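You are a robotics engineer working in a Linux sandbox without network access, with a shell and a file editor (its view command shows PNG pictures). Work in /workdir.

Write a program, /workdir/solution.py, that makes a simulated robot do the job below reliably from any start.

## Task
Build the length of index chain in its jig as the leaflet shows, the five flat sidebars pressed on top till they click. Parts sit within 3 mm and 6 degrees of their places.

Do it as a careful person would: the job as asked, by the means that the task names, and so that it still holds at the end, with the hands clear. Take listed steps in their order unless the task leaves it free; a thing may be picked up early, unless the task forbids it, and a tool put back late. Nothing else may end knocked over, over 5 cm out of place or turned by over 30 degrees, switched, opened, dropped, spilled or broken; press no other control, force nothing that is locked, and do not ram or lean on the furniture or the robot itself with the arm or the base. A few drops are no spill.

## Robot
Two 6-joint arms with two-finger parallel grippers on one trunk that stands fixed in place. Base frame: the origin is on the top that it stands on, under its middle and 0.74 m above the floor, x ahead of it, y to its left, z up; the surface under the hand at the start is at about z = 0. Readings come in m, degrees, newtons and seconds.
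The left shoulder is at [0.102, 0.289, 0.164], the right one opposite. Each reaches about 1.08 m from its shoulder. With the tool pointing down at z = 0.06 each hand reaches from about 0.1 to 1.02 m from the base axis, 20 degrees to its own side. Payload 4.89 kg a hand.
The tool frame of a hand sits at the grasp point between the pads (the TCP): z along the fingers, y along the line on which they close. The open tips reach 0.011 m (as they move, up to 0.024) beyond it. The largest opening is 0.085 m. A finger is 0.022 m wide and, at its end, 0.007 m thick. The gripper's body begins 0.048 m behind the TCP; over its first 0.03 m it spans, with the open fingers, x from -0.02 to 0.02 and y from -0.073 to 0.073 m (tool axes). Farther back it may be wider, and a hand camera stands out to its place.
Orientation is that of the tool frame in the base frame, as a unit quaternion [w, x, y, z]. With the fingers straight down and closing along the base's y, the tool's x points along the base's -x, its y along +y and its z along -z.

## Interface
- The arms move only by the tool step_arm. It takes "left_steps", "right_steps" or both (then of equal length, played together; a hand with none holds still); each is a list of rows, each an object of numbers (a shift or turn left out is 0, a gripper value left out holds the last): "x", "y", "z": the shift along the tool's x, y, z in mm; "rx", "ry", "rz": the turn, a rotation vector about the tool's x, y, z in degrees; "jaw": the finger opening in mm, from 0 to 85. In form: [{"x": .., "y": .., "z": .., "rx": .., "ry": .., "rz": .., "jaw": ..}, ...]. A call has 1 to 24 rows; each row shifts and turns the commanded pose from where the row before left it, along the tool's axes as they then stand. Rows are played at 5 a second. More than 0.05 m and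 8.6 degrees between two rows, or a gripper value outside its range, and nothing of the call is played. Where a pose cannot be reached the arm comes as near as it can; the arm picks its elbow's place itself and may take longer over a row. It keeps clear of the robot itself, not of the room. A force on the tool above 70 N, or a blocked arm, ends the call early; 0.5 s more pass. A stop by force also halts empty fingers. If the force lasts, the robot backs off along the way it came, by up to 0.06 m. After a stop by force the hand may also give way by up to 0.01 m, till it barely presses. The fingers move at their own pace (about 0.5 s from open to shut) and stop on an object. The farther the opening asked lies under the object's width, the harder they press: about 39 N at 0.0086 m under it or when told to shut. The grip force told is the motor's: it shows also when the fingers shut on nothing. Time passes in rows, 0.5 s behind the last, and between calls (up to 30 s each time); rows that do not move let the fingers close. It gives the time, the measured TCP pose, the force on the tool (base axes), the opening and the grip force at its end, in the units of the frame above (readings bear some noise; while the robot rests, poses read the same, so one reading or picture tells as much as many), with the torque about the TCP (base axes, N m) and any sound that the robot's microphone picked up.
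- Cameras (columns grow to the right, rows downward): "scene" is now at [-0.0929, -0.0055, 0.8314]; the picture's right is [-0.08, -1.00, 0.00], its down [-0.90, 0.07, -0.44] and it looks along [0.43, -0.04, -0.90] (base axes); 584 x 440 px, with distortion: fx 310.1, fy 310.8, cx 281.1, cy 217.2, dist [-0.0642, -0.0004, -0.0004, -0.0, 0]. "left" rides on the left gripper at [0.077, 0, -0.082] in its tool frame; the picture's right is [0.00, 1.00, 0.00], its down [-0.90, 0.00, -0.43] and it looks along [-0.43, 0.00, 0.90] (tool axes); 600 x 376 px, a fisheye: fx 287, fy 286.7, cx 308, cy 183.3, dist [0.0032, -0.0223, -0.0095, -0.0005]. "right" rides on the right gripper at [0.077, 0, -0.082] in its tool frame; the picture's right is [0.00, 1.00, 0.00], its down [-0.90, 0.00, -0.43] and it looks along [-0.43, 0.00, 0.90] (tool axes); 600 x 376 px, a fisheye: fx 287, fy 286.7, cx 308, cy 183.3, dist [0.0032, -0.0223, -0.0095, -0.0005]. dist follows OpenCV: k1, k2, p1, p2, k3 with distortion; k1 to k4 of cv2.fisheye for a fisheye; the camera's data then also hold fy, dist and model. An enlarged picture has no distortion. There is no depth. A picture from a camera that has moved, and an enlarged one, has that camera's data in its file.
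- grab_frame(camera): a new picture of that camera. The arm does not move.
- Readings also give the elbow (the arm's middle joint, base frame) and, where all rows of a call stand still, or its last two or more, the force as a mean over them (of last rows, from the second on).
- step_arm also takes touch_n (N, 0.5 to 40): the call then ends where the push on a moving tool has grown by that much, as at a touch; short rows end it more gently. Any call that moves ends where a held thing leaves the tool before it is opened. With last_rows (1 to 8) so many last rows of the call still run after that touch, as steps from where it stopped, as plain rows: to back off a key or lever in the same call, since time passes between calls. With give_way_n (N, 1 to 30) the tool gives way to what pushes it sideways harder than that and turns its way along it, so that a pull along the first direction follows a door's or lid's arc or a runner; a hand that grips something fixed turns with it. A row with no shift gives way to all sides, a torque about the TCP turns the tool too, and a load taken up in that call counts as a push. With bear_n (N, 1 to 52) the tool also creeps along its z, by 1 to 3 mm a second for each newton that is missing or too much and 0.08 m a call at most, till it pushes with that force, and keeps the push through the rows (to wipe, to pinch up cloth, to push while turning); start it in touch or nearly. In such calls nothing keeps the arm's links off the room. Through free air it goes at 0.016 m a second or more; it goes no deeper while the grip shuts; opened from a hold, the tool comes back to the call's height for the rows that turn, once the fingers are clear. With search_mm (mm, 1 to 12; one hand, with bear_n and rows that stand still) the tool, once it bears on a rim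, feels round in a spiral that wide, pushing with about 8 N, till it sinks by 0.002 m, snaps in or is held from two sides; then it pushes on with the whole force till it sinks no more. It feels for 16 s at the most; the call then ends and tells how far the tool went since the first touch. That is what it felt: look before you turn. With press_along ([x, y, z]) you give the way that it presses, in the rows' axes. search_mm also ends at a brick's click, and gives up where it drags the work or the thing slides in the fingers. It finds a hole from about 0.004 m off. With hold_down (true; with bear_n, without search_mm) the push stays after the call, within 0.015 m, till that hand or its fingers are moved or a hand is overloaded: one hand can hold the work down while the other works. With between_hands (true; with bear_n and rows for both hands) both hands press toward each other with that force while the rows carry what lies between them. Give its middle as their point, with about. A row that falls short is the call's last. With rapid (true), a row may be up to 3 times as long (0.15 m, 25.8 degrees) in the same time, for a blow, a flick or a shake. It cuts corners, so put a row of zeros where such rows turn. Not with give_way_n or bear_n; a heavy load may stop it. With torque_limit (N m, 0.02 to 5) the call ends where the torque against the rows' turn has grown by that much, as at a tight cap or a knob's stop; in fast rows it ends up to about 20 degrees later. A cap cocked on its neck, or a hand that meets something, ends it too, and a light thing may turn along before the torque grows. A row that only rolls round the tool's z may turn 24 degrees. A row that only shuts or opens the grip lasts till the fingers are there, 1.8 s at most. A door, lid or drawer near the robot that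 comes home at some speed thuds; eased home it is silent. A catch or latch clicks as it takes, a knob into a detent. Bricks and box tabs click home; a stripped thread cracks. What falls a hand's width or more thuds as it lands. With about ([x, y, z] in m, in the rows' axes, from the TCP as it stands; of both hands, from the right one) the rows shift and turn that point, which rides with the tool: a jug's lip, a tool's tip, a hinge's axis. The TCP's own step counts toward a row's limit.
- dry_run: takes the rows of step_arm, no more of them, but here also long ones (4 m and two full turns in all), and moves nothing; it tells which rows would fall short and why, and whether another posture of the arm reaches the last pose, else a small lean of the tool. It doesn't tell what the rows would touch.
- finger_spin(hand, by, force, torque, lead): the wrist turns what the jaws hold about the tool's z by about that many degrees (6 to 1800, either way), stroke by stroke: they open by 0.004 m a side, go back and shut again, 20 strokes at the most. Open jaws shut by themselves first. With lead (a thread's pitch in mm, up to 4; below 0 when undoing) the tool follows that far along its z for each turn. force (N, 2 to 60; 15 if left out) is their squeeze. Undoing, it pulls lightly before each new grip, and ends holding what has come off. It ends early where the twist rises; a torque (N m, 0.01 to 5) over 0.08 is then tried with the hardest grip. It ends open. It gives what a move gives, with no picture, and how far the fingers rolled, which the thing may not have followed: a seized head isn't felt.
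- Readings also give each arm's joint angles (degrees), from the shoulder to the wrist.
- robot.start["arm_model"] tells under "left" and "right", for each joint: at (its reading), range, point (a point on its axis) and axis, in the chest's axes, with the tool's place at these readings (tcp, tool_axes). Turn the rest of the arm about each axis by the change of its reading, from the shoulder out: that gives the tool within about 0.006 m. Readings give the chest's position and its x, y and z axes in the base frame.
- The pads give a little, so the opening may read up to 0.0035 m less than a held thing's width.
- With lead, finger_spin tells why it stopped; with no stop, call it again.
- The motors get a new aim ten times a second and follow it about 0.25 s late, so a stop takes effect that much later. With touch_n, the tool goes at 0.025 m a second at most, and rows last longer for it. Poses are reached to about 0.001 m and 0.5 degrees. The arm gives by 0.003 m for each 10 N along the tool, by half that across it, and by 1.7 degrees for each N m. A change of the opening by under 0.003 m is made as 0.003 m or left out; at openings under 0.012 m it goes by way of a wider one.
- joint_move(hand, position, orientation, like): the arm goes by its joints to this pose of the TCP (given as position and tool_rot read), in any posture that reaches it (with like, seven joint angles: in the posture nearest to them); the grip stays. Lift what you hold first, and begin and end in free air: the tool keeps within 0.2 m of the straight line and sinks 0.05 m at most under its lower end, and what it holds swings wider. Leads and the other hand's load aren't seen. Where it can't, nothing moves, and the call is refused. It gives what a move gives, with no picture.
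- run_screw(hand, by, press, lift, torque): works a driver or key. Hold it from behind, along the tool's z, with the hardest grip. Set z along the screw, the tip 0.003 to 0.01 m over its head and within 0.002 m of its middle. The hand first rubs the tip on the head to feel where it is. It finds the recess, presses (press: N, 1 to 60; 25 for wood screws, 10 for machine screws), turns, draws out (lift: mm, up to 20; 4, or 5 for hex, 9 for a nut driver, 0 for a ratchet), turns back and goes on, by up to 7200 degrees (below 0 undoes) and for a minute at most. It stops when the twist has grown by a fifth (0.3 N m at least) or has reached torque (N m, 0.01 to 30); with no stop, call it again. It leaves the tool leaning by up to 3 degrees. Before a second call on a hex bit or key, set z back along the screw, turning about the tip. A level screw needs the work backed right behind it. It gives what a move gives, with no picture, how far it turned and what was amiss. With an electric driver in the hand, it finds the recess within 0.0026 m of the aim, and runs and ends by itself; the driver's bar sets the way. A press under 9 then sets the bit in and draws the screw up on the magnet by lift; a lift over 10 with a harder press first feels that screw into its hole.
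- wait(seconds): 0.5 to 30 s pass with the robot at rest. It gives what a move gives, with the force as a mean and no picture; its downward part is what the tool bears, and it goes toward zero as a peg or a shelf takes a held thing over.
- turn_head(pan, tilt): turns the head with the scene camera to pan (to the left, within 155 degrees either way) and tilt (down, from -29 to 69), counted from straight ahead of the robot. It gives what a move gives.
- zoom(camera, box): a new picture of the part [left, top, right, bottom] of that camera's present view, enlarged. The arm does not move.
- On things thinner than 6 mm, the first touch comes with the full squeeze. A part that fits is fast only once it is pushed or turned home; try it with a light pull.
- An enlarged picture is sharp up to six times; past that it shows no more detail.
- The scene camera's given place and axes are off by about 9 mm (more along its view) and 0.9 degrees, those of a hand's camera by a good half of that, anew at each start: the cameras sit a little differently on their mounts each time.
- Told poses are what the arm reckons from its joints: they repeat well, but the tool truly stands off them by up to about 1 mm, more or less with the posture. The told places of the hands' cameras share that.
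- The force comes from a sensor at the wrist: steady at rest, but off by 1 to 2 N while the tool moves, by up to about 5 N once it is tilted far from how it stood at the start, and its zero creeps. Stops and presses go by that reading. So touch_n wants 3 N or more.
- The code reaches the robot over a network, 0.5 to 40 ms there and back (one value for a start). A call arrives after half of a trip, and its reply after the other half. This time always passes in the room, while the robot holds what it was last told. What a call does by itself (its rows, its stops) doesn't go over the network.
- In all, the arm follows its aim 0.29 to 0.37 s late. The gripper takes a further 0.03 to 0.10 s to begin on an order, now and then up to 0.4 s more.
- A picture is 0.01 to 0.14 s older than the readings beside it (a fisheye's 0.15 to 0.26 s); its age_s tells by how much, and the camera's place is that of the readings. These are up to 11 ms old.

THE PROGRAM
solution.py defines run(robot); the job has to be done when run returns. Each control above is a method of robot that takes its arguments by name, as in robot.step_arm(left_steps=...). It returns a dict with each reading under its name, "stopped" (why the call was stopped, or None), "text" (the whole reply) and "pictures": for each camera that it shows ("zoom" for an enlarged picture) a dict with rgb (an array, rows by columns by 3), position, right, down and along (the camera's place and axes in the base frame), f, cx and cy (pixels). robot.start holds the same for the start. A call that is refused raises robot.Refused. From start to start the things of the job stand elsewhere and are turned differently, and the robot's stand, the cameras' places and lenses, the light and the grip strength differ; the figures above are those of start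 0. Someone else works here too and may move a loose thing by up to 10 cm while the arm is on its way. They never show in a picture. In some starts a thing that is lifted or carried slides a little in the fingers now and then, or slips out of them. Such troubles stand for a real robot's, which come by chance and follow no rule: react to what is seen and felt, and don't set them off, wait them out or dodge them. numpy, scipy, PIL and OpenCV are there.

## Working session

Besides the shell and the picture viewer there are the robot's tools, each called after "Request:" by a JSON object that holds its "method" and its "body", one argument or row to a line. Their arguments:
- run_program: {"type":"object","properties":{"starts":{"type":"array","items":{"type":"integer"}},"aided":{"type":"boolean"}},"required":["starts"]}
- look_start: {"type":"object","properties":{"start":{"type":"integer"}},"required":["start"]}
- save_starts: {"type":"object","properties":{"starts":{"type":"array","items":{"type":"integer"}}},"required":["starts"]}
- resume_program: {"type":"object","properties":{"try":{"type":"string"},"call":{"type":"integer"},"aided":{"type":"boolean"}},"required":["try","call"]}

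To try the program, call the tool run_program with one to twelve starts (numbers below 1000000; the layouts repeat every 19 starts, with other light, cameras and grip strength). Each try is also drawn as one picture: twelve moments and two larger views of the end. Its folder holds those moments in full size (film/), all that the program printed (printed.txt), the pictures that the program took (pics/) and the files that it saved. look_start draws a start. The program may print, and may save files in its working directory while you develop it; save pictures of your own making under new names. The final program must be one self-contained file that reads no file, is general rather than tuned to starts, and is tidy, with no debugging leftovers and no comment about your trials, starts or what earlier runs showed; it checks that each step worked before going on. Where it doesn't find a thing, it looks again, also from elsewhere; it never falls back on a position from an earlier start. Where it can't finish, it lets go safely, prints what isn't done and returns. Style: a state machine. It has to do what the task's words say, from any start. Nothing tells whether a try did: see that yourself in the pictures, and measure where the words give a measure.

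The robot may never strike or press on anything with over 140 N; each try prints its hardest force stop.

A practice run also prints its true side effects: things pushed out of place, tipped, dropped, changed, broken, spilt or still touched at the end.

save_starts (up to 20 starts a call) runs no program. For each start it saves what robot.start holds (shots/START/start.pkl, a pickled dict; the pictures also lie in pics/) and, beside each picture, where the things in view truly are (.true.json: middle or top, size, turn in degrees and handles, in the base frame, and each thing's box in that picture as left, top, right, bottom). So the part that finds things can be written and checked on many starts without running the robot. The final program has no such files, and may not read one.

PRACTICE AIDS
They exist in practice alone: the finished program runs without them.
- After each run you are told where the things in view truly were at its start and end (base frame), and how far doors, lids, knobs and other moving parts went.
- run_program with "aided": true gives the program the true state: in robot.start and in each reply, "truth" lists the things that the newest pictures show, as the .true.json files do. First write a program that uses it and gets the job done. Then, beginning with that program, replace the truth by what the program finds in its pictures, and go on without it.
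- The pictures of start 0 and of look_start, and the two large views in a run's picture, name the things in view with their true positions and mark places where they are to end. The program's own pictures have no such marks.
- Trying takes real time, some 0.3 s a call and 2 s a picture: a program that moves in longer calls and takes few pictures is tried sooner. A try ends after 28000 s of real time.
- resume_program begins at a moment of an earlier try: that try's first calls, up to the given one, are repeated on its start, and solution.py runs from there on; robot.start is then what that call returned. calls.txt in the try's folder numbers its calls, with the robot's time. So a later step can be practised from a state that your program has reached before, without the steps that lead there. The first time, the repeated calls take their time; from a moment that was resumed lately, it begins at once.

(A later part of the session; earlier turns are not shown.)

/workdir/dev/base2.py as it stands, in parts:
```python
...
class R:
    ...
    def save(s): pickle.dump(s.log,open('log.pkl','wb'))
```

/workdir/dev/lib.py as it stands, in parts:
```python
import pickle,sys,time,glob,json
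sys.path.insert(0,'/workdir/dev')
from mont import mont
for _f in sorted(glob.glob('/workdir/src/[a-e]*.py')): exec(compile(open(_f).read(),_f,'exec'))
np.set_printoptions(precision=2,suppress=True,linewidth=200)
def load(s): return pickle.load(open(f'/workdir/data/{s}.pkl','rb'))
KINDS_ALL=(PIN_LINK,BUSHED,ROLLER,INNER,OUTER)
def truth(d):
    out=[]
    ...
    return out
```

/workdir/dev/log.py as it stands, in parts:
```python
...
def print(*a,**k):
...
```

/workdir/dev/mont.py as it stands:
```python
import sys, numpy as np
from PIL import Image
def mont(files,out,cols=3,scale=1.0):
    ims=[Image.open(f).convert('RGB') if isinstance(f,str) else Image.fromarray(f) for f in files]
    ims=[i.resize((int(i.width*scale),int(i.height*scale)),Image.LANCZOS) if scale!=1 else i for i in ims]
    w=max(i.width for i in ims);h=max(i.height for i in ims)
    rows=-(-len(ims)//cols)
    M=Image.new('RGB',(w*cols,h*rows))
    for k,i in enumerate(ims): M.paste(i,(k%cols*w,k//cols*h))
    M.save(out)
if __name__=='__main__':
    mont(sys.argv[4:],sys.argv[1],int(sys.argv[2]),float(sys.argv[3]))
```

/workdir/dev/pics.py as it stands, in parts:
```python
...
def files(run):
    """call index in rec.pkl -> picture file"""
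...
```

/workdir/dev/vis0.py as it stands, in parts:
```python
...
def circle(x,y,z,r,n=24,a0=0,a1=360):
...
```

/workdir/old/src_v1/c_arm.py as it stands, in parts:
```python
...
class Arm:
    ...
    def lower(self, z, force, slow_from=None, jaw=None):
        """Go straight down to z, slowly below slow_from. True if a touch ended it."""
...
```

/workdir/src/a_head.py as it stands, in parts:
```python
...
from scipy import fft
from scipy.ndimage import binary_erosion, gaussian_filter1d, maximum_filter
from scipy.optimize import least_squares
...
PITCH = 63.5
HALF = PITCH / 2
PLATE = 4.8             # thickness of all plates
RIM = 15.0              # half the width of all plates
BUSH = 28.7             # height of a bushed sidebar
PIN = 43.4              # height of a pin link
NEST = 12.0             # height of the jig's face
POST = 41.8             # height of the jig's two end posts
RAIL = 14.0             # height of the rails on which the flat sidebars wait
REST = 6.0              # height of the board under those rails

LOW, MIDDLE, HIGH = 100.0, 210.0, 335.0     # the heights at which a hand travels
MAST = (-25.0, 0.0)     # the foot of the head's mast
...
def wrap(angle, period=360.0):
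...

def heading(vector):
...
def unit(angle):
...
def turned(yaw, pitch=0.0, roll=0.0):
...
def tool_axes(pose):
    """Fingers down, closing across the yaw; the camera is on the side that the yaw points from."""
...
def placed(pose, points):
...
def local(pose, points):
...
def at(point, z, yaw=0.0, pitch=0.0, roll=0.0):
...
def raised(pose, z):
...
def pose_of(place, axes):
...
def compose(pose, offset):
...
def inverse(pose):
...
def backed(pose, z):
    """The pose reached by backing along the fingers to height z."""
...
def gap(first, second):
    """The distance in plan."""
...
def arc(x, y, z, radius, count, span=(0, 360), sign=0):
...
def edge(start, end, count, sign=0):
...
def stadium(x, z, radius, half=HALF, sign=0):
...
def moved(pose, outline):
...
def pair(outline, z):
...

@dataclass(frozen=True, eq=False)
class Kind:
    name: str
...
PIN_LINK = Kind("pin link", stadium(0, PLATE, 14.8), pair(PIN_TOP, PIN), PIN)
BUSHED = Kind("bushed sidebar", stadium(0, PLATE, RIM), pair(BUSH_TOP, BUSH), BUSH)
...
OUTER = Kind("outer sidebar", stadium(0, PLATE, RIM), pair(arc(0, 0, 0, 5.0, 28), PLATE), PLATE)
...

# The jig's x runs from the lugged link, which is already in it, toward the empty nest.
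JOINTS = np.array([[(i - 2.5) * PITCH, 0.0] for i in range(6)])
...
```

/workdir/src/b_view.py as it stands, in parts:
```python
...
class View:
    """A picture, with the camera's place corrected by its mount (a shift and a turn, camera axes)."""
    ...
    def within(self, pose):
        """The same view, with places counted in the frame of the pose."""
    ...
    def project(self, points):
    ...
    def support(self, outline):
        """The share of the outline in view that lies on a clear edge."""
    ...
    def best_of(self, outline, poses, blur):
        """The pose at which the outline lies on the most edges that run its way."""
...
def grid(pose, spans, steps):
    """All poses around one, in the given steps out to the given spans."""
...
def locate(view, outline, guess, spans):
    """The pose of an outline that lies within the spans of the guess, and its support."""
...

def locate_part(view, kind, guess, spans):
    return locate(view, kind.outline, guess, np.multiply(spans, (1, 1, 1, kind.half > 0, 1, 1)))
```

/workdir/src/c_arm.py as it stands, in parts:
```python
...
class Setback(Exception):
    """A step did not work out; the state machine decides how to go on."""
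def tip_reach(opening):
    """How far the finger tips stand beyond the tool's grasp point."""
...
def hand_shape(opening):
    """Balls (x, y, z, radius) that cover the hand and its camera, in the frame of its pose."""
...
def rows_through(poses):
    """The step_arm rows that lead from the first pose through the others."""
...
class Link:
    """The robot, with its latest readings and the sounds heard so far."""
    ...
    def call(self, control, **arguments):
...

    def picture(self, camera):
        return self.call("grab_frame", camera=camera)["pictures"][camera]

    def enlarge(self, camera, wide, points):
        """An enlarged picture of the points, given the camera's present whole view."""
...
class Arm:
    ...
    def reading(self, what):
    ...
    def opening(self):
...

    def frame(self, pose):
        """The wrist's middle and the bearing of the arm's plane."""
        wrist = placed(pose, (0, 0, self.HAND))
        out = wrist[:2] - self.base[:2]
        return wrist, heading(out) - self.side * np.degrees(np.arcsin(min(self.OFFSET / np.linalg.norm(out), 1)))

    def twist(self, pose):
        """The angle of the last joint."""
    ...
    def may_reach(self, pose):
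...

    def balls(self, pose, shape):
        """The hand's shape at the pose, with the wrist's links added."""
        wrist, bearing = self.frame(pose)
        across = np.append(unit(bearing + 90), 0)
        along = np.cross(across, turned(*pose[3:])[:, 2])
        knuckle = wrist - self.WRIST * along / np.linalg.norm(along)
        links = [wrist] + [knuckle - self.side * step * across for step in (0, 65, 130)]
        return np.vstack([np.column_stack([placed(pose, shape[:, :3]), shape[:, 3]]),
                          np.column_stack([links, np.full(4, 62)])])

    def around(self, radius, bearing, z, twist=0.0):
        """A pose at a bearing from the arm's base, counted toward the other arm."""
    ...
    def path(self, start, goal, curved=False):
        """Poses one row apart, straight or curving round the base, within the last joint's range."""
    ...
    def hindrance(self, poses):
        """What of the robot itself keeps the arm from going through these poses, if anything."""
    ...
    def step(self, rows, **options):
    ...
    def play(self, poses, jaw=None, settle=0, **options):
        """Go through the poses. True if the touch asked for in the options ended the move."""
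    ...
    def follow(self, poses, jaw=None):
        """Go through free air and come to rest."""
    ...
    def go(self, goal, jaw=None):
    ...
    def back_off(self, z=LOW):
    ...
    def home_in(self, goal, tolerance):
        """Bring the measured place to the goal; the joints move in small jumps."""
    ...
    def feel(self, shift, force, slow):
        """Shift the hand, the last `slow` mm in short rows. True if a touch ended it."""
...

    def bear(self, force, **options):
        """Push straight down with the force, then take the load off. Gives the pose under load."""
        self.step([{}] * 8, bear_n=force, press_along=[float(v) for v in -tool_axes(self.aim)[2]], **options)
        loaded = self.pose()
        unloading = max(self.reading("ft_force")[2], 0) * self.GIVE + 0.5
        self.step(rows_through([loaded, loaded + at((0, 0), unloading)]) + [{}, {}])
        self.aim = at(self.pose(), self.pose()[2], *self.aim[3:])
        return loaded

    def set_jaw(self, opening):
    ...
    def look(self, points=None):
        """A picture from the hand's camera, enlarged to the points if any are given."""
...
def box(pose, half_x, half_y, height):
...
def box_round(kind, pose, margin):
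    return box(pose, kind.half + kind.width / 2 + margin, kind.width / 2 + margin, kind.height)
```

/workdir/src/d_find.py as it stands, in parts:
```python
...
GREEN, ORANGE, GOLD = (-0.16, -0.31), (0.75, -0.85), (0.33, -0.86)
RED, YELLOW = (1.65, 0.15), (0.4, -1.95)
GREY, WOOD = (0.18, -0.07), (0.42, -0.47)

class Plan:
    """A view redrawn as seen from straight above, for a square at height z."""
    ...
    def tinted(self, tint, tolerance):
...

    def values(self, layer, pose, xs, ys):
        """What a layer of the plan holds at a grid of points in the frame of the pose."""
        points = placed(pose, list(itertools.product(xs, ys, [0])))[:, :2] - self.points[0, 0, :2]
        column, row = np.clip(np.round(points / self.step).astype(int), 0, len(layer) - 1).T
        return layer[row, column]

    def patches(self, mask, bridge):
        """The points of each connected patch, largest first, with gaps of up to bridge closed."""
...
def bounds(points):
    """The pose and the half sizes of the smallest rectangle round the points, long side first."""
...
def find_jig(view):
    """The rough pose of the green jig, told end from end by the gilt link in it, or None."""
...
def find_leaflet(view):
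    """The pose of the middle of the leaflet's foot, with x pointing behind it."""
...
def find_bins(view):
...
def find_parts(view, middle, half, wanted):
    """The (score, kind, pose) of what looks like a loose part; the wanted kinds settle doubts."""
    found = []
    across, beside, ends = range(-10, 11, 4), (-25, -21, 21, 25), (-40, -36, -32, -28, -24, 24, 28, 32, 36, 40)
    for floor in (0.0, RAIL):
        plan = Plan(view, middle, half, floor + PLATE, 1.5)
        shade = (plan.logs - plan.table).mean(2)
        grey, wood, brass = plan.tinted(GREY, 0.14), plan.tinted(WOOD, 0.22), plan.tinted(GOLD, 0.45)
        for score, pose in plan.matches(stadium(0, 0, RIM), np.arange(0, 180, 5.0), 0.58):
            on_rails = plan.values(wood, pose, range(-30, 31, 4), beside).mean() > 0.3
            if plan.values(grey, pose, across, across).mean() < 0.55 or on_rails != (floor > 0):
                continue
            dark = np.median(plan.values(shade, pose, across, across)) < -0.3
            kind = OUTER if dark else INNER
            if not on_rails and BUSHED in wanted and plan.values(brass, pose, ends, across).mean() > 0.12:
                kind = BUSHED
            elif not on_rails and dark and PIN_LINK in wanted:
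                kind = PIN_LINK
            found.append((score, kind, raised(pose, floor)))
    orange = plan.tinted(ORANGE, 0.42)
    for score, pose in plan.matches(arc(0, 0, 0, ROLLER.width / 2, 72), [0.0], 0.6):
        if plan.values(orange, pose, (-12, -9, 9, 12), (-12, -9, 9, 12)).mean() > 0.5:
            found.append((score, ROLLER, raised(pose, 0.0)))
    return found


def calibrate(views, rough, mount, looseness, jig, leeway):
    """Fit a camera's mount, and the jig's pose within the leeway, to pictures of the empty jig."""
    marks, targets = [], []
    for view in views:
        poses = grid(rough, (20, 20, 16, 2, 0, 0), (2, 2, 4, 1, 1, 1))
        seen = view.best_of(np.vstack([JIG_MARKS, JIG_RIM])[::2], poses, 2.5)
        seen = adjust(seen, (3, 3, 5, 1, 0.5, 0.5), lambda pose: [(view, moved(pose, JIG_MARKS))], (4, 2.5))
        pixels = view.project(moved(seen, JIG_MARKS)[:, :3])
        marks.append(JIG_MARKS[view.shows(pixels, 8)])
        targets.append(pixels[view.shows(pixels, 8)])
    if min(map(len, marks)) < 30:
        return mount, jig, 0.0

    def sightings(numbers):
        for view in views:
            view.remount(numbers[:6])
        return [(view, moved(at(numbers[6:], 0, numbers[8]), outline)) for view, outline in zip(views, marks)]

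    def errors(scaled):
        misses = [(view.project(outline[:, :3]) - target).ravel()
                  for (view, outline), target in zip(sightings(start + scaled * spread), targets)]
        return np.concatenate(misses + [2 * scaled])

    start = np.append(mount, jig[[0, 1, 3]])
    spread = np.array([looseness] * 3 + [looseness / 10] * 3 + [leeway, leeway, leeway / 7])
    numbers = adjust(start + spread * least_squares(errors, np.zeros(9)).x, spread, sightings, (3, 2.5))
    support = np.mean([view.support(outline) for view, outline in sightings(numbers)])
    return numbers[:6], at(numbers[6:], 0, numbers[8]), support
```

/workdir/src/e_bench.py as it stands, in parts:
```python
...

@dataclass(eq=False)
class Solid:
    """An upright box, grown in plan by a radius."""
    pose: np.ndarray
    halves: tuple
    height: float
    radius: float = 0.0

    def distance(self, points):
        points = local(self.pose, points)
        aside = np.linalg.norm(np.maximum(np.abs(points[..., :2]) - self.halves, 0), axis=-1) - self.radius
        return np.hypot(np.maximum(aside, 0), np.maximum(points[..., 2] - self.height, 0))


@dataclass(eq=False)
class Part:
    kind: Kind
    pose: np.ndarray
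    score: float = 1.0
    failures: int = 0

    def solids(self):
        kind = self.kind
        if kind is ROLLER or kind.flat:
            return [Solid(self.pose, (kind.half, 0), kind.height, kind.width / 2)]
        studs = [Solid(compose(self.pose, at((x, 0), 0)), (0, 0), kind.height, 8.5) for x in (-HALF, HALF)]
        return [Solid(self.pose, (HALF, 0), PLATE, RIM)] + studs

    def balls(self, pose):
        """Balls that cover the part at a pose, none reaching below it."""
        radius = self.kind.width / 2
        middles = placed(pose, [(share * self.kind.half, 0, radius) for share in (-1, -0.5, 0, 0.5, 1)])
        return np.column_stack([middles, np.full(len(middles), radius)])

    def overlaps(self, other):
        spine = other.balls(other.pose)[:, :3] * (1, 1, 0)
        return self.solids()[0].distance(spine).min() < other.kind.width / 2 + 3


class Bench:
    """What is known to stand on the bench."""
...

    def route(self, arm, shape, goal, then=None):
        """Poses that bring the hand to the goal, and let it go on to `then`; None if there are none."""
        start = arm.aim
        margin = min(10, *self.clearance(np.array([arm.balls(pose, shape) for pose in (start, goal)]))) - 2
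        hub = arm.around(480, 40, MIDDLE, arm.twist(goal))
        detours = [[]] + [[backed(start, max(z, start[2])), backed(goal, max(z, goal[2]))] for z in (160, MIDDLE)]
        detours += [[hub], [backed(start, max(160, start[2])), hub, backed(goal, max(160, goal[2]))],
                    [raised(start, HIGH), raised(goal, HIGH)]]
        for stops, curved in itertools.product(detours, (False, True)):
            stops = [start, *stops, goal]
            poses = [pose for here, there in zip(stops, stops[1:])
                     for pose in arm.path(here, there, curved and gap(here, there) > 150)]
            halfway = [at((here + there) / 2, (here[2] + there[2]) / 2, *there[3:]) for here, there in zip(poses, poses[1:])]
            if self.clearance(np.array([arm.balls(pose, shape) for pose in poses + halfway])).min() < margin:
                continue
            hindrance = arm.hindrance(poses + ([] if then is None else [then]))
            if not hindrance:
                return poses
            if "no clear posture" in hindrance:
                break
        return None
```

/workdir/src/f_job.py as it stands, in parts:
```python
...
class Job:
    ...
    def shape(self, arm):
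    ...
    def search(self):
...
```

```bash
cd /workdir && ls runs/018_start27 && python3 - <<'E'
import re,glob,collections,numpy as np
S=collections.defaultdict(list)
for f in sorted(glob.glob('runs/01[78]_start*/log.txt')):
    st=None
    for l in open(f):
        m=re.match(r'([A-Z_]+) call',l)
        if m: st=m.group(1)
        m=re.match(r'   fit \d+ ([a-z ]+) \[(.*?)\] d \[(.*?)\] rim/marks (\S+) (\S+)',l)
        if m:
            d=np.array(m.group(3).split(),float)
            S[st,m.group(1)].append([*d,float(m.group(4)),float(m.group(5))])
        m=re.match(r'   heard \d+ (.*) (\S+)',l)
        if m: S['heard',m.group(1)+m.group(2)+st].append([0]*8)
        if l.startswith('   searched'): S['searched',''].append([0]*8)
np.set_printoptions(precision=2,suppress=True,linewidth=200)
for k,v in sorted(S.items()):
    v=np.array(v)
    print(k,len(v),'dz',np.percentile(v[:,2],[0,10,50,90,100]),'tilt',np.abs(v[:,4:6]).max(0),'rim',np.percentile(v[:,6],[0,10,50]),'marks',np.percentile(v[:,7],[0,10,50]))
E
python3 dev/pics.py 018_start27 3 0.7 70 80 94 103 118 138
```

```text
calls.txt
film
film.png
log.txt
pics
printed.txt
rec.pkl
solution.py
('AIM', 'bushed sidebar') 29 dz [-0.3  -0.23 -0.01  0.29  0.42] tilt [1.14 0.53] rim [0.79 0.82 0.9 ] marks [0.76 0.83 0.9 ]
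('AIM', 'inner sidebar') 29 dz [-2.52 -0.39  0.04  0.26  0.44] tilt [0.27 0.29] rim [0.78 0.78 0.81] marks [0.86 0.91 0.98]
('AIM', 'outer sidebar') 16 dz [-4.22 -2.63 -2.34 -1.57 -0.02] tilt [3.75 0.11] rim [0.54 0.57 0.72] marks [0.3  0.35 0.41]
('AIM', 'pin link') 10 dz [-0.41 -0.21  0.11  0.48  1.25] tilt [0.87 0.28] rim [0.68 0.71 0.86] marks [0.79 0.88 0.93]
('AIM', 'roller') 54 dz [-0.25 -0.13  0.23  0.59  2.14] tilt [1.07 0.52] rim [0.78 0.81 0.85] marks [0.65 0.75 0.8 ]
('INSPECT', 'bushed sidebar') 33 dz [-0.19 -0.05  0.19  0.45  0.69] tilt [0. 0.] rim [0.68 0.88 0.9 ] marks [0.87 0.91 0.98]
('INSPECT', 'inner sidebar') 42 dz [-0.05  0.    0.19  0.52  0.77] tilt [0. 0.] rim [0. 0. 1.] marks [0. 0. 1.]
('INSPECT', 'outer sidebar') 28 dz [-0.28 -0.05  0.11  0.48  0.56] tilt [0. 0.] rim [0.   0.   0.87] marks [0.   0.   0.99]
('INSPECT', 'pin link') 10 dz [-0.14 -0.12  0.33  0.5   0.62] tilt [0. 0.] rim [0.5  0.55 0.76] marks [0.95 0.96 1.  ]
('INSPECT', 'roller') 55 dz [-1.07 -0.71 -0.31 -0.02  0.09] tilt [0. 0.] rim [0.89 0.94 0.98] marks [0.72 0.8  0.95]
('PRESS', 'inner sidebar') 27 dz [-0.75 -0.55 -0.37 -0.15  0.55] tilt [0.39 0.62] rim [0.96 0.97 1.  ] marks [0.79 0.83 0.89]
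('PRESS', 'outer sidebar') 16 dz [-0.71 -0.55 -0.34 -0.15 -0.01] tilt [0.67 0.81] rim [0.85 0.93 0.99] marks [0.46 0.52 0.57]
('SET_DOWN', 'bushed sidebar') 1 dz [0.16 0.16 0.16 0.16 0.16] tilt [0.29 0.25] rim [0.82 0.82 0.82] marks [0.77 0.77 0.77]
('SET_DOWN', 'inner sidebar') 3 dz [-0.04 -0.03  0.    0.19  0.24] tilt [0.52 0.08] rim [0.69 0.71 0.79] marks [0.93 0.94 0.98]
('VERIFY', 'bushed sidebar') 29 dz [-0.94 -0.75 -0.38  0.12  0.76] tilt [3.63 1.95] rim [0.72 0.8  0.87] marks [0.29 0.44 0.58]
('VERIFY', 'inner sidebar') 27 dz [0.46 0.58 0.78 0.99 1.18] tilt [0.38 0.33] rim [0.96 0.98 1.  ] marks [0.86 0.88 0.91]
('VERIFY', 'outer sidebar') 16 dz [0.43 0.61 0.79 0.98 1.03] tilt [0.32 0.94] rim [0.9  0.93 0.99] marks [0.5  0.55 0.66]
('VERIFY', 'pin link') 10 dz [-1.31 -1.15 -1.02 -0.5  -0.04] tilt [0.36 0.55] rim [0.62 0.68 0.83] marks [0.98 1.   1.  ]
('VERIFY', 'roller') 54 dz [-1.69 -1.48 -1.17 -0.93 -0.73] tilt [1.4  1.22] rim [0.84 0.91 0.95] marks [0.4  0.51 0.62]
('heard', 'snap30PRESS') 29 dz [0. 0. 0. 0. 0.] tilt [0 0] rim [0. 0. 0.] marks [0. 0. 0.]
('heard', 'snap42PRESS') 13 dz [0. 0. 0. 0. 0.] tilt [0 0] rim [0. 0. 0.] marks [0. 0. 0.]
('searched', '') 12 dz [0. 0. 0. 0. 0.] tilt [0 0] rim [0. 0. 0.] marks [0. 0. 0.]
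['/workdir/runs/018_start27/pics/085_zoom.png', '/workdir/runs/018_start27/pics/097_zoom.png', '/workdir/runs/018_start27/pics/113_zoom.png', '/workdir/runs/018_start27/pics/123_zoom.png', '/workdir/runs/018_start27/pics/141_zoom.png', '/workdir/runs/018_start27/pics/163_zoom.png']
```

View /workdir/tmp/a.png

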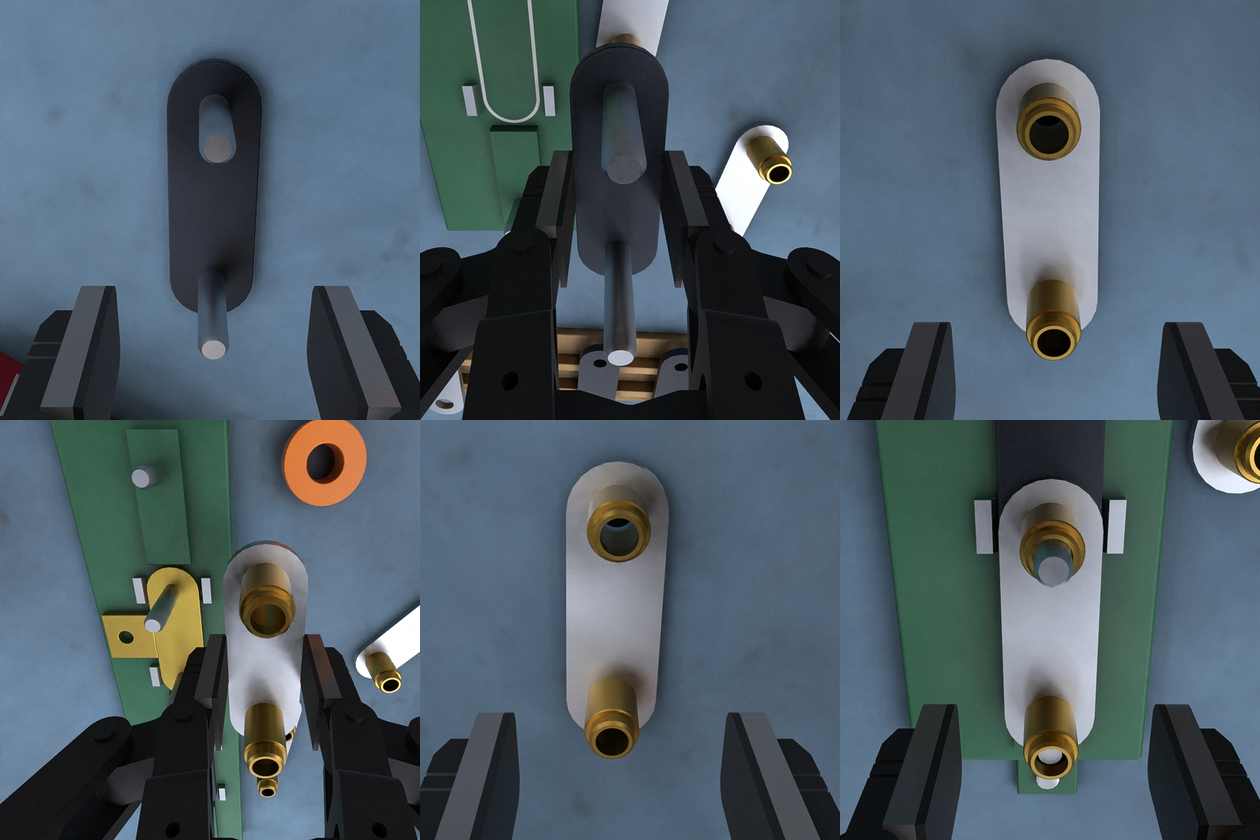

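```bash
cd /workdir && cat dev/mont.py && cat > dev/replay.py <<'E'
# helpers to rebuild Views from a run's record
exec(open('/workdir/dev/lib.py').read())
import re
from pics import files
from PIL import Image
class Run:
    def __init__(s,name):
        s.name=name; s.log=pickle.load(open(f'/workdir/runs/{name}/rec.pkl','rb')); s.F=files(name)
        s.text=open(f'/workdir/runs/{name}/log.txt').read().split('\n')
        cal=[l for l in s.text if l.startswith('   cal ')]
        st=s.log[0][2]; s.mounts={}
        ok=[l for l in cal if not l.startswith('   cal 1') and float(l.split()[-1])>0.7]
        for h,l in zip(('right','left'),ok):
            d=np.array(re.search(r'\[(.*?)\]',l).group(1).split(),float)
            p=st['pictures'][h]; told=Rotation.from_matrix(np.column_stack([p[k] for k in ('right','down','along')])).as_matrix()
            s.mounts[h]=np.append(told.T@(np.array(p['position'])-st[h+'_position'])*1000,np.zeros(3))+d
        s.mounts['scene']=np.array(re.search(r'\[(.*?)\]',[l for l in cal if l.startswith('   cal 1')][0]).group(1).split(),float)
    def pose(s,i,h):
        while h+'_position' not in s.log[i][2]: i-=1
        r=s.log[i][2]
        return pose_of(np.array(r[h+'_position'])*1000,Rotation.from_quat(np.roll(r[h+'_tool_rot'],-1)).as_matrix()*[-1,1,-1])
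    def view(s,i):
        n,k,r=s.log[i]; h=k['camera']; p=dict(list(r['pictures'].values())[0]); p['rgb']=np.array(Image.open(s.F[i]).convert('RGB'))
        if h=='scene': return View(p,s.mounts[h]),None
        pose=s.pose(i,h); return View(p,s.mounts[h],pose[:3]),pose
    def fits(s,state=None,kind=None):
        out=[];st=None
        for l in s.text:
            m=re.match(r'([A-Z_]+) call',l)
            if m: st=m.group(1)
            m=re.match(r'   fit (\d+) ([a-z ]+) \[(.*?)\] d \[(.*?)\] rim/marks (\S+) (\S+)',l)
            if m and state in (None,st) and kind in (None,m.group(2)):
                p=np.array(m.group(3).split(),float); out.append((int(m.group(1)),p,p-np.array(m.group(4).split(),float)))
        return out
def overlay(view,outlines,gain=1.0,scale=1.0):
    im=np.clip(view.image*gain,0,255).astype(np.uint8); im=cv2.resize(im,None,fx=scale,fy=scale,interpolation=cv2.INTER_CUBIC)
    for o,c in zip(outlines,((255,0,0),(0,255,0),(255,255,0),(0,255,255),(255,0,255))*9):
        for p in view.project(o[:,:3]):
            if np.abs(p).max()<5000: cv2.circle(im,tuple(np.round((p+0.5)*scale-0.5).astype(int).tolist()),1,c,-1)
    return im
def sheet(ims,cols,path='/workdir/tmp/a.png'):
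    h=max(i.shape[0] for i in ims); w=max(i.shape[1] for i in ims); rows=-(-len(ims)//cols)
    S=np.zeros((rows*h,cols*w,3),np.uint8)
    for k,i in enumerate(ims): S[k//cols*h:k//cols*h+i.shape[0],k%cols*w:k%cols*w+i.shape[1]]=i
    Image.fromarray(S).save(path)
E
cat > tmp/u1.py <<'E'
exec(open('/workdir/dev/replay.py').read())
ims=[]
for s in (35,33):
    R=Run(f'018_start{s}')
    i,p,g=R.fits('AIM','outer sidebar')[0]; v,pose=R.view(i); v=v.within(pose); print(p,g)
    ims.append(overlay(v,[moved(p,OUTER.outline),moved(g,OUTER.outline)],1.8,1.1))
for s in (35,33):
    R=Run(f'018_start{s}')
    i,p,g=max(R.fits('VERIFY','bushed sidebar'),key=lambda f:abs(f[1][4])); v,pose=R.view(i); print(p,g)
    ims.append(overlay(v,[moved(p,BUSHED.outline)],1.2,1.1))
sheet(ims,2)
E
python3 tmp/u1.py
```

```text
import sys, numpy as np
from PIL import Image
def mont(files,out,cols=3,scale=1.0):
    ims=[Image.open(f).convert('RGB') if isinstance(f,str) else Image.fromarray(f) for f in files]
    ims=[i.resize((int(i.width*scale),int(i.height*scale)),Image.LANCZOS) if scale!=1 else i for i in ims]
    w=max(i.width for i in ims);h=max(i.height for i in ims)
    rows=-(-len(ims)//cols)
    M=Image.new('RGB',(w*cols,h*rows))
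    for k,i in enumerate(ims): M.paste(i,(k%cols*w,k//cols*h))
    M.save(out)
if __name__=='__main__':
    mont(sys.argv[4:],sys.argv[1],int(sys.argv[2]),float(sys.argv[3]))
[  0.82   0.03 -21.52  -0.14  -3.71   0.01] [  0.35   0.   -19.17   0.     0.01   0.  ]
[  0.86   0.28 -21.52   0.01  -3.79  -0.05] [  0.34   0.   -19.11   0.    -0.16   0.  ]
[ 290.16 -119.16   17.42  -89.87    2.19   -0.07] [ 290.47 -119.74   17.8   -90.06    0.      0.  ]
[340.28 -70.44  17.54 -90.31   1.93   0.07] [339.88 -70.59  17.8  -90.12   0.     0.  ]
```

View /workdir/tmp/a.png

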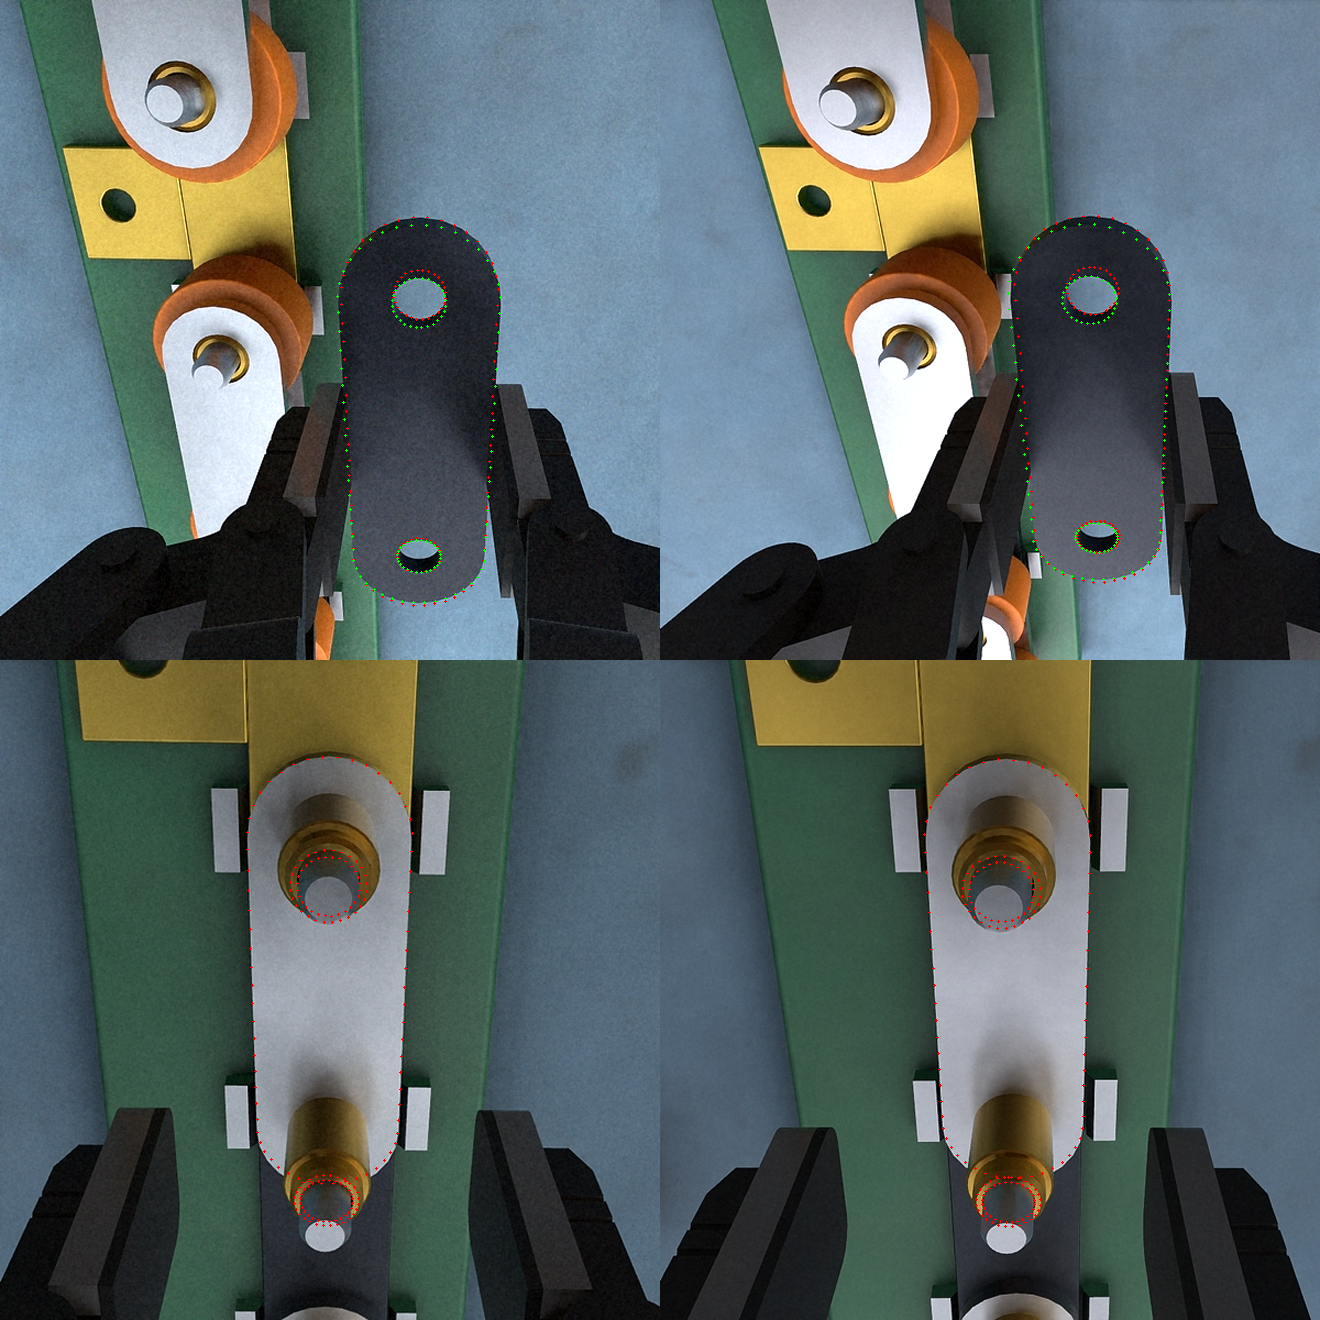

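```bash
cd /workdir && cat > tmp/u2.py <<'E'
exec(open('/workdir/dev/replay.py').read())
import collections
def silhouette(kind,view,pose,rim_only=False,dark=True):
    marks=kind.marks*([1,1,1,-1,-1,-1,1] if kind.flat else 1)
    o=kind.rim.copy() if rim_only else np.vstack([kind.rim,marks])
    if dark:
        toward=local(pose,view.place)-o[:,:3]
        o[(np.cross(o[:,3:6],toward)[:,2]<0)&(o[:,2]==PLATE),2]=0
    return o
S=collections.defaultdict(list)
for name in ['017_start0','017_start2']+[f'018_start{s}' for s in (27,30,34,35,33,20,31,37)]:
    R=Run(name)
    for st,spans in (('AIM',(6,0.5,3,0.5,6,0.5)),('INSPECT',(9,9,0.7,6,0,0)),('VERIFY',(3,3,4.5,2,3,3)),('PRESS',(3,3,4.5,2,3,3))):
        for kind in (OUTER,PIN_LINK,BUSHED):
            if kind is BUSHED and st!='VERIFY': continue
            for i,p,g in R.fits(st,kind.name):
                v,pose=R.view(i)
                if st=='AIM': v=v.within(pose)
                if st=='INSPECT' and v.support(moved(p,kind.marks))<0.3: continue
                for var,kw in (('top',dict(dark=False)),('sil',{}),('rim',dict(rim_only=True,dark=kind is not BUSHED))):
                    if var=='sil' and kind is BUSHED or var=='rim' and st in('AIM','INSPECT'): continue
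                    o=silhouette(kind,v,g,**kw); q,s=locate(v,o,g,np.array(spans))
                    S[st,kind.name,var].append([*(q-g),s])
for k,v in sorted(S.items()):
    v=np.array(v); print(k,len(v),'dz',np.percentile(v[:,2],[0,50,100]),'pitch',np.percentile(v[:,4],[0,50,100]),'roll',np.abs(v[:,5]).max().round(1),'sup',np.percentile(v[:,6],[0,10,50]))
E
time python3 tmp/u2.py
```

```text
('AIM', 'outer sidebar', 'sil') 16 dz [-2.61 -0.28  0.11] pitch [-0.43 -0.16 -0.  ] roll 0.2 sup [0.65 0.66 0.68]
('AIM', 'outer sidebar', 'top') 16 dz [-4.23 -2.34 -0.02] pitch [-3.74 -3.32 -1.52] roll 0.1 sup [0.54 0.56 0.6 ]
('AIM', 'pin link', 'sil') 10 dz [-0.46 -0.12  0.33] pitch [-0.1   0.03  0.24] roll 0.3 sup [0.85 0.86 0.92]
('AIM', 'pin link', 'top') 10 dz [-0.41  0.11  1.25] pitch [-0.02  0.18  0.88] roll 0.3 sup [0.78 0.81 0.9 ]
('INSPECT', 'outer sidebar', 'sil') 17 dz [-0.29  0.23  0.55] pitch [-0. -0.  0.] roll 0.0 sup [0.76 0.77 0.78]
('INSPECT', 'outer sidebar', 'top') 17 dz [-0.29  0.28  0.55] pitch [-0. -0.  0.] roll 0.0 sup [0.9  0.92 0.94]
('INSPECT', 'pin link', 'sil') 10 dz [-0.31  0.2   0.53] pitch [-0. -0.  0.] roll 0.0 sup [0.74 0.8  0.85]
('INSPECT', 'pin link', 'top') 10 dz [-0.14  0.34  0.62] pitch [-0.  0.  0.] roll 0.0 sup [0.73 0.75 0.85]
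('PRESS', 'outer sidebar', 'rim') 16 dz [-0.72 -0.4  -0.04] pitch [0.02 1.32 1.49] roll 0.6 sup [0.93 0.93 0.96]
('PRESS', 'outer sidebar', 'sil') 16 dz [-0.92 -0.41 -0.06] pitch [1.3  1.5  2.75] roll 1.1 sup [0.62 0.66 0.7 ]
('PRESS', 'outer sidebar', 'top') 16 dz [-0.71 -0.34 -0.01] pitch [-0.    0.29  0.67] roll 0.8 sup [0.74 0.76 0.8 ]
('VERIFY', 'bushed sidebar', 'rim') 29 dz [-0.49 -0.22  0.49] pitch [-0.18  0.51  0.81] roll 3.9 sup [0.84 0.88 0.91]
('VERIFY', 'bushed sidebar', 'top') 29 dz [-0.94 -0.38  0.76] pitch [-0.23  1.87  3.63] roll 2.0 sup [0.5  0.58 0.68]
('VERIFY', 'outer sidebar', 'rim') 16 dz [0.48 0.81 1.03] pitch [0.   1.1  1.38] roll 0.8 sup [0.9  0.93 0.98]
('VERIFY', 'outer sidebar', 'sil') 16 dz [0.42 0.77 0.97] pitch [-0.22  1.16  1.36] roll 0.5 sup [0.59 0.65 0.75]
('VERIFY', 'outer sidebar', 'top') 16 dz [0.43 0.78 1.03] pitch [-0.2   0.11  0.32] roll 0.9 sup [0.77 0.79 0.81]
('VERIFY', 'pin link', 'rim') 10 dz [1.22 1.94 2.76] pitch [-1.8   2.02  2.6 ] roll 2.6 sup [0.69 0.73 0.85]
('VERIFY', 'pin link', 'sil') 10 dz [-1.06 -0.73 -0.56] pitch [-0.19  0.09  0.25] roll 0.5 sup [0.82 0.84 0.91]
('VERIFY', 'pin link', 'top') 10 dz [-1.32 -1.02 -0.04] pitch [-0.36 -0.06  0.36] roll 0.6 sup [0.79 0.83 0.9 ]
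real	0m56.667s
user	0m50.561s
sys	0m6.189s
```

```bash
cd /workdir && python3 - <<'E'
import re
p='src/a_head.py'; s=open(p).read()
s=s.replace("from scipy.ndimage import binary_erosion, gaussian_filter1d, maximum_filter","from scipy.ndimage import binary_dilation, binary_erosion, gaussian_filter1d, maximum_filter")
s=s.replace("REST = 6.0              # height of the board under those rails\n","")
a=s.index("@dataclass(frozen=True, eq=False)\nclass Kind"); b=s.index("# The jig's x runs from")
s=s[:a]+'''def hole(radius):
    """Drawn clockwise, so that its wall, like that of a rim, faces to the right."""
    return arc(0, 0, 0, radius, 28) * [1, 1, 1, -1, -1, -1, 1]


def silhouette(outline, eye):
    """A plate's outline, along the lower edge of each wall that faces the eye."""
    facing = np.cross(outline[:, 3:6], eye - outline[:, :3])[:, 2] < 0
    return outline - np.outer(facing & (outline[:, 2] == PLATE), [0, 0, PLATE, 0, 0, 0, 0])


@dataclass(frozen=True, eq=False)
class Kind:
    name: str
    rim: np.ndarray
    marks: np.ndarray       # the pins, bushes or holes that tell it from the other kinds
    height: float
    width: float = 2 * RIM  # between the fingers
    half: float = HALF      # from the middle to each pin or hole
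    hold: float = -3.0      # the height of the finger tips when they take it
    upright: "Kind" = None  # of a part that has fallen over: what it is once it is righted

    @property
    def outline(self):
        return np.vstack([self.rim, self.marks])

    @property
    def radius(self):
        return max(self.width / 2, RIM)

    @property
    def flat(self):
        return self.height == PLATE


def on_its_side(kind, stud, tip, lean):
    """A part that rests on its plate's edge and its studs, which point along its y."""
    rim = np.vstack([stadium(0, z, RIM) for z in (0, PLATE)])
    marks = [edge((x, 0, 12), (x, 0, kind.height - 6), 8) for x in (-stud, stud)]
    marks = pair(np.vstack(marks + [arc(0, 0, kind.height, tip, 8, (180, 360))]), 0)
    lying = at((0, -4), 15.75, 0, 0, -90 - lean)
    return Kind(f"toppled {kind.name}", moved(lying, rim[rim[:, 1] < 0]), moved(lying, marks),
                2 * RIM, PLATE, hold=14.0, upright=kind)


def on_its_tread(kind):
    """A roller that has its axis along its y."""
    radius, depth = kind.width / 2, kind.height
    faces = np.vstack([arc(0, 0, z, radius, 24, (180, 360)) for z in (0, depth)])
    tread = np.vstack([edge((x, 0, 0), (x, 0, depth), 10) for x in (-radius, radius)])
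    lying = at((0, -depth / 2), radius, 0, 0, -90)
    return Kind(f"toppled {kind.name}", moved(lying, faces), moved(lying, tread), kind.width, depth, 5.0, 18.0, kind)


PIN_TOP = arc(0, 0, 0, 3.55, 28)
BUSH_TOP = np.vstack([arc(0, 0, 0, 5.0, 28, sign=1), arc(0, 0, 0, 6.1, 28)])

PIN_LINK = Kind("pin link", stadium(0, PLATE, 14.8), pair(PIN_TOP, PIN), PIN)
BUSHED = Kind("bushed sidebar", stadium(0, PLATE, RIM), pair(BUSH_TOP, BUSH), BUSH)
INNER = Kind("inner sidebar", stadium(0, PLATE, RIM), pair(hole(7.2), PLATE), PLATE)
OUTER = Kind("outer sidebar", stadium(0, PLATE, RIM), pair(hole(5.0), PLATE), PLATE)
ROLLER = Kind("roller", np.vstack([arc(0, 0, 18.15, 19.72, 72), arc(0, 0, 0.35, 19.84, 16, (130, 230))]),
              arc(0, 0, 18.25, 9.08, 40, sign=1), 18.4, 39.7, 0.0, 3.0)
UPTURNED = Kind("upturned bushed sidebar", stadium(0, BUSH, RIM), pair(hole(5.0), BUSH), BUSH, hold=18.0, upright=BUSHED)
FALLEN = (on_its_side(PIN_LINK, 4.75, 3.55, 15.4), on_its_side(BUSHED, 8.7, 6.1, 18.7), on_its_tread(ROLLER), UPTURNED)
LOOKALIKES = {PIN_LINK: (OUTER, BUSHED), BUSHED: (INNER, PIN_LINK), INNER: (OUTER,), OUTER: (INNER,), ROLLER: ()}
DARK = (PIN_LINK, OUTER)

'''+s[b:]
open(p,'w').write(s)

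p='src/b_view.py'; s=open(p).read()
s=s[:s.index("\n\ndef locate_part")]
open(p,'w').write(s)

p='src/c_arm.py'; s=open(p).read()
s=s.replace('''    def frame(self, pose):''','''    def holds(self, kind):
        return max(kind.width - 6, 1) < self.opening() < kind.width + 6

    def frame(self, pose):''')
s=s.replace('''    def balls(self, pose, shape):''','''    def at_ease(self, pose):
        """Whether the arm is neither too folded nor too stretched there to press."""
        return 270 < gap(pose, self.base) < 880

    def balls(self, pose, shape):''')
s=s.replace('''    def bear(self, force, **options):
        """Push straight down with the force, then take the load off. Gives the pose under load."""
        self.step([{}] * 8, bear_n=force, press_along=[float(v) for v in -tool_axes(self.aim)[2]], **options)
''','''    def bear(self, force, rows=({},) * 8, **options):
        """Push straight down with the force, then take the load off. Gives the pose under load."""
        self.step(list(rows), bear_n=force, press_along=[float(v) for v in -tool_axes(self.aim)[2]], **options)
''')
s=s.replace("return box(pose, kind.half + kind.width / 2 + margin, kind.width / 2 + margin, kind.height)","return box(pose, kind.half + kind.radius + margin, kind.radius + margin, kind.height)")
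open(p,'w').write(s)

p='src/d_find.py'; s=open(p).read()
s=s.replace("GREY, WOOD = (0.18, -0.07), (0.42, -0.47)","TABLE, GREY, WOOD = (0.0, 0.0), (0.18, -0.07), (0.42, -0.47)")
s=s.replace('''    def values(self, layer''','''    def coloured_like(self, kind):
        return self.tinted(ORANGE, 0.42) if kind is ROLLER else self.tinted(GREY, 0.14)

    def values(self, layer''')
s=s.replace('''        grey, wood, brass = plan.tinted(GREY, 0.14), plan.tinted(WOOD, 0.22), plan.tinted(GOLD, 0.45)
''','''        grey, wood, brass = plan.coloured_like(INNER), plan.tinted(WOOD, 0.22), plan.tinted(GOLD, 0.45)
        table = plan.tinted(TABLE, 0.12)
''')
s=s.replace('''            if plan.values(grey, pose, across, across).mean() < 0.55 or on_rails != (floor > 0):
                continue
''','''            on_table = not on_rails and plan.values(table, pose, range(-30, 31, 4), beside).mean() > 0.3
            if plan.values(grey, pose, across, across).mean() < 0.55 or not (on_rails if floor else on_table):
                continue
''')
s=s.replace("    orange = plan.tinted(ORANGE, 0.42)\n","    orange = plan.coloured_like(ROLLER)\n")
s=s.replace('''def calibrate(views,''','''def find_traces(view, middle, half, kind):
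    """The places over the table top that show a part-sized patch of the kind's colour."""
    plan = Plan(view, middle, half, 15.0, 1.5)
    table = plan.patches(plan.tinted(TABLE, 0.1), 5)
    if not table:
        return []
    border = cv2.convexHull(table[0][:, :2].astype(np.float32))
    spots = [bounds(patch)[0] for patch in plan.patches(plan.coloured_like(kind), 3)
             if 200 < len(patch) * plan.step ** 2 < 6000]
    return [spot for spot in spots if cv2.pointPolygonTest(border, tuple(spot[:2]), True) > 10]


def find_strays(view, spot, kind):
    """The (support, kind, pose) of what may be a part that has dropped near the spot, however it lies."""
    found = []
    for lie in (kind, *(fallen for fallen in FALLEN if fallen.upright is kind)):
        yaws = np.arange(0, 360 if lie.upright else 180, 6) if lie.half else [heading(spot[:3] - view.place)]
        places = []
        for z in range(0, 13 if lie.upright else 49, 12):
            plan = Plan(view, spot, 150, z + lie.rim[:, 2].max(), 3.0)
            likely = binary_dilation(plan.coloured_like(kind), iterations=1 if lie.half else 4)
            places.append(plan.points[likely & (gap(plan.points, spot) < 75)] * (1, 1, 0) + (0, 0, z))
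        poses = np.vstack([np.pad(np.vstack(places), ((0, 0), (0, 3))) + at((0, 0), 0, yaw) for yaw in yaws])
        for _ in range(2 if lie.upright else 4):
            if len(poses):
                rough = view.best_of(lie.outline[::2], poses, 5.0)
                poses = poses[(gap(poses, rough) > 15) | (np.abs(wrap(poses[:, 3] - rough[3])) > 15)]
                spans = (6, 6, 9, 6 * (lie.half > 0), *((8, 15) if lie.upright else (32, 30)))
                rough = view.best_of(lie.outline[::2], grid(rough, spans, (2, 2, 4.5, 3, 8, 15)), 3.5)
                pose, support = locate(view, lie.outline, rough, (2, 2, 3, 2, 3, 6))
                found.append((support, lie, pose))
    return sorted(found, key=lambda sighting: -sighting[0])


def calibrate(views,''')
open(p,'w').write(s)

p='src/e_bench.py'; s=open(p).read()
a=s.index("@dataclass(eq=False)\nclass Part"); b=s.index("    def route(")
s=s[:a]+'''@dataclass(eq=False)
class Part:
    kind: Kind
    pose: np.ndarray
    score: float = 1.0
    strayed: bool = False   # it may lie aslant, or on top of something
    failures: int = 0

    def solids(self):
        kind = self.kind
        if kind is ROLLER or kind.flat or kind.upright:
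            return [Solid(self.pose, (kind.half, 0), kind.height, PIN if kind.upright else kind.radius)]
        studs = [Solid(compose(self.pose, at((x, 0), 0)), (0, 0), kind.height, 8.5) for x in (-HALF, HALF)]
        return [Solid(self.pose, (HALF, 0), PLATE, RIM)] + studs

    def balls(self, pose):
        """Balls that cover the part at a pose, none reaching below it."""
        radius = self.kind.radius
        middles = placed(pose, [(share * self.kind.half, 0, radius) for share in (-1, -0.5, 0, 0.5, 1)])
        return np.column_stack([middles, np.full(len(middles), radius)])

    def overlaps(self, other):
        spines = [part.balls(part.pose) for part in (self, other)]
        return gap(spines[0][:, None], spines[1]).min() < self.kind.radius + other.kind.radius - 3

    def coincides(self, other):
        askew = abs(wrap(self.pose[3] - other.pose[3], 180)) * (self.kind.half > 0)
        return (gap(self.pose, other.pose) < 10 and abs(self.pose[2] - other.pose[2]) < 12 and askew < 12
                and (self.kind.half > 0) == (other.kind.half > 0))


class Bench:
    """What is known to stand on the bench."""

    def __init__(self):
        self.jig, self.posts, self.furniture, self.rests = [], [], [], []
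        self.built, self.loose = [], []

    def set_jig(self, pose):
        self.jig = [Solid(compose(pose, at((0, -7), 0)), (185, 42), NEST + PLATE), Solid(pose, (205, 10), NEST + PLATE)]
        self.posts = [Solid(compose(pose, at(JOINTS[joint], 0)), (0, 0), POST, 5) for joint in (0, 5)]
        self.built = [Part(PIN_LINK, compose(pose, at((-PITCH, 0), NEST)))]

    def set_furniture(self, view):
        """Find the leaflet, which leans back on its easel, and the bins."""
        leaflet = compose(find_leaflet(view), compose(at((0, 0), 0, 0, 30), at((100, 0), 0)))
        self.furniture = [Solid(leaflet, (102, 214), 308)]
        self.furniture += [Solid(pose, halves + 12, 80) for pose, halves in find_bins(view)]

    def is_open(self, spot):
        """Whether a loose part could lie there."""
        return gap(spot, MAST) > 65 and all(solid.distance(at(spot, 0)[:3]) > 3 for solid in self.furniture)

    def note(self, sightings):
        """Take in what a view showed; it replaces what was known of those places."""
        fresh = []
        for score, kind, pose in sorted(sightings, key=lambda sighting: -sighting[0]):
            part = Part(kind, pose, score)
            taken = fresh + [other for other in self.loose if other.strayed]
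            if (self.is_open(pose) and all(solid.distance(at(pose, 0)[:3]) > 3 for solid in self.jig)
                    and not any(part.overlaps(other) for other in taken)):
                fresh.append(part)
        for part in fresh:
            known = [other for other in self.loose if part.overlaps(other)]
            same = [other for other in known if gap(other.pose, part.pose) < 20 and other.kind.half == part.kind.half]
            if same:
                z, yaw = same[0].pose[2:4]
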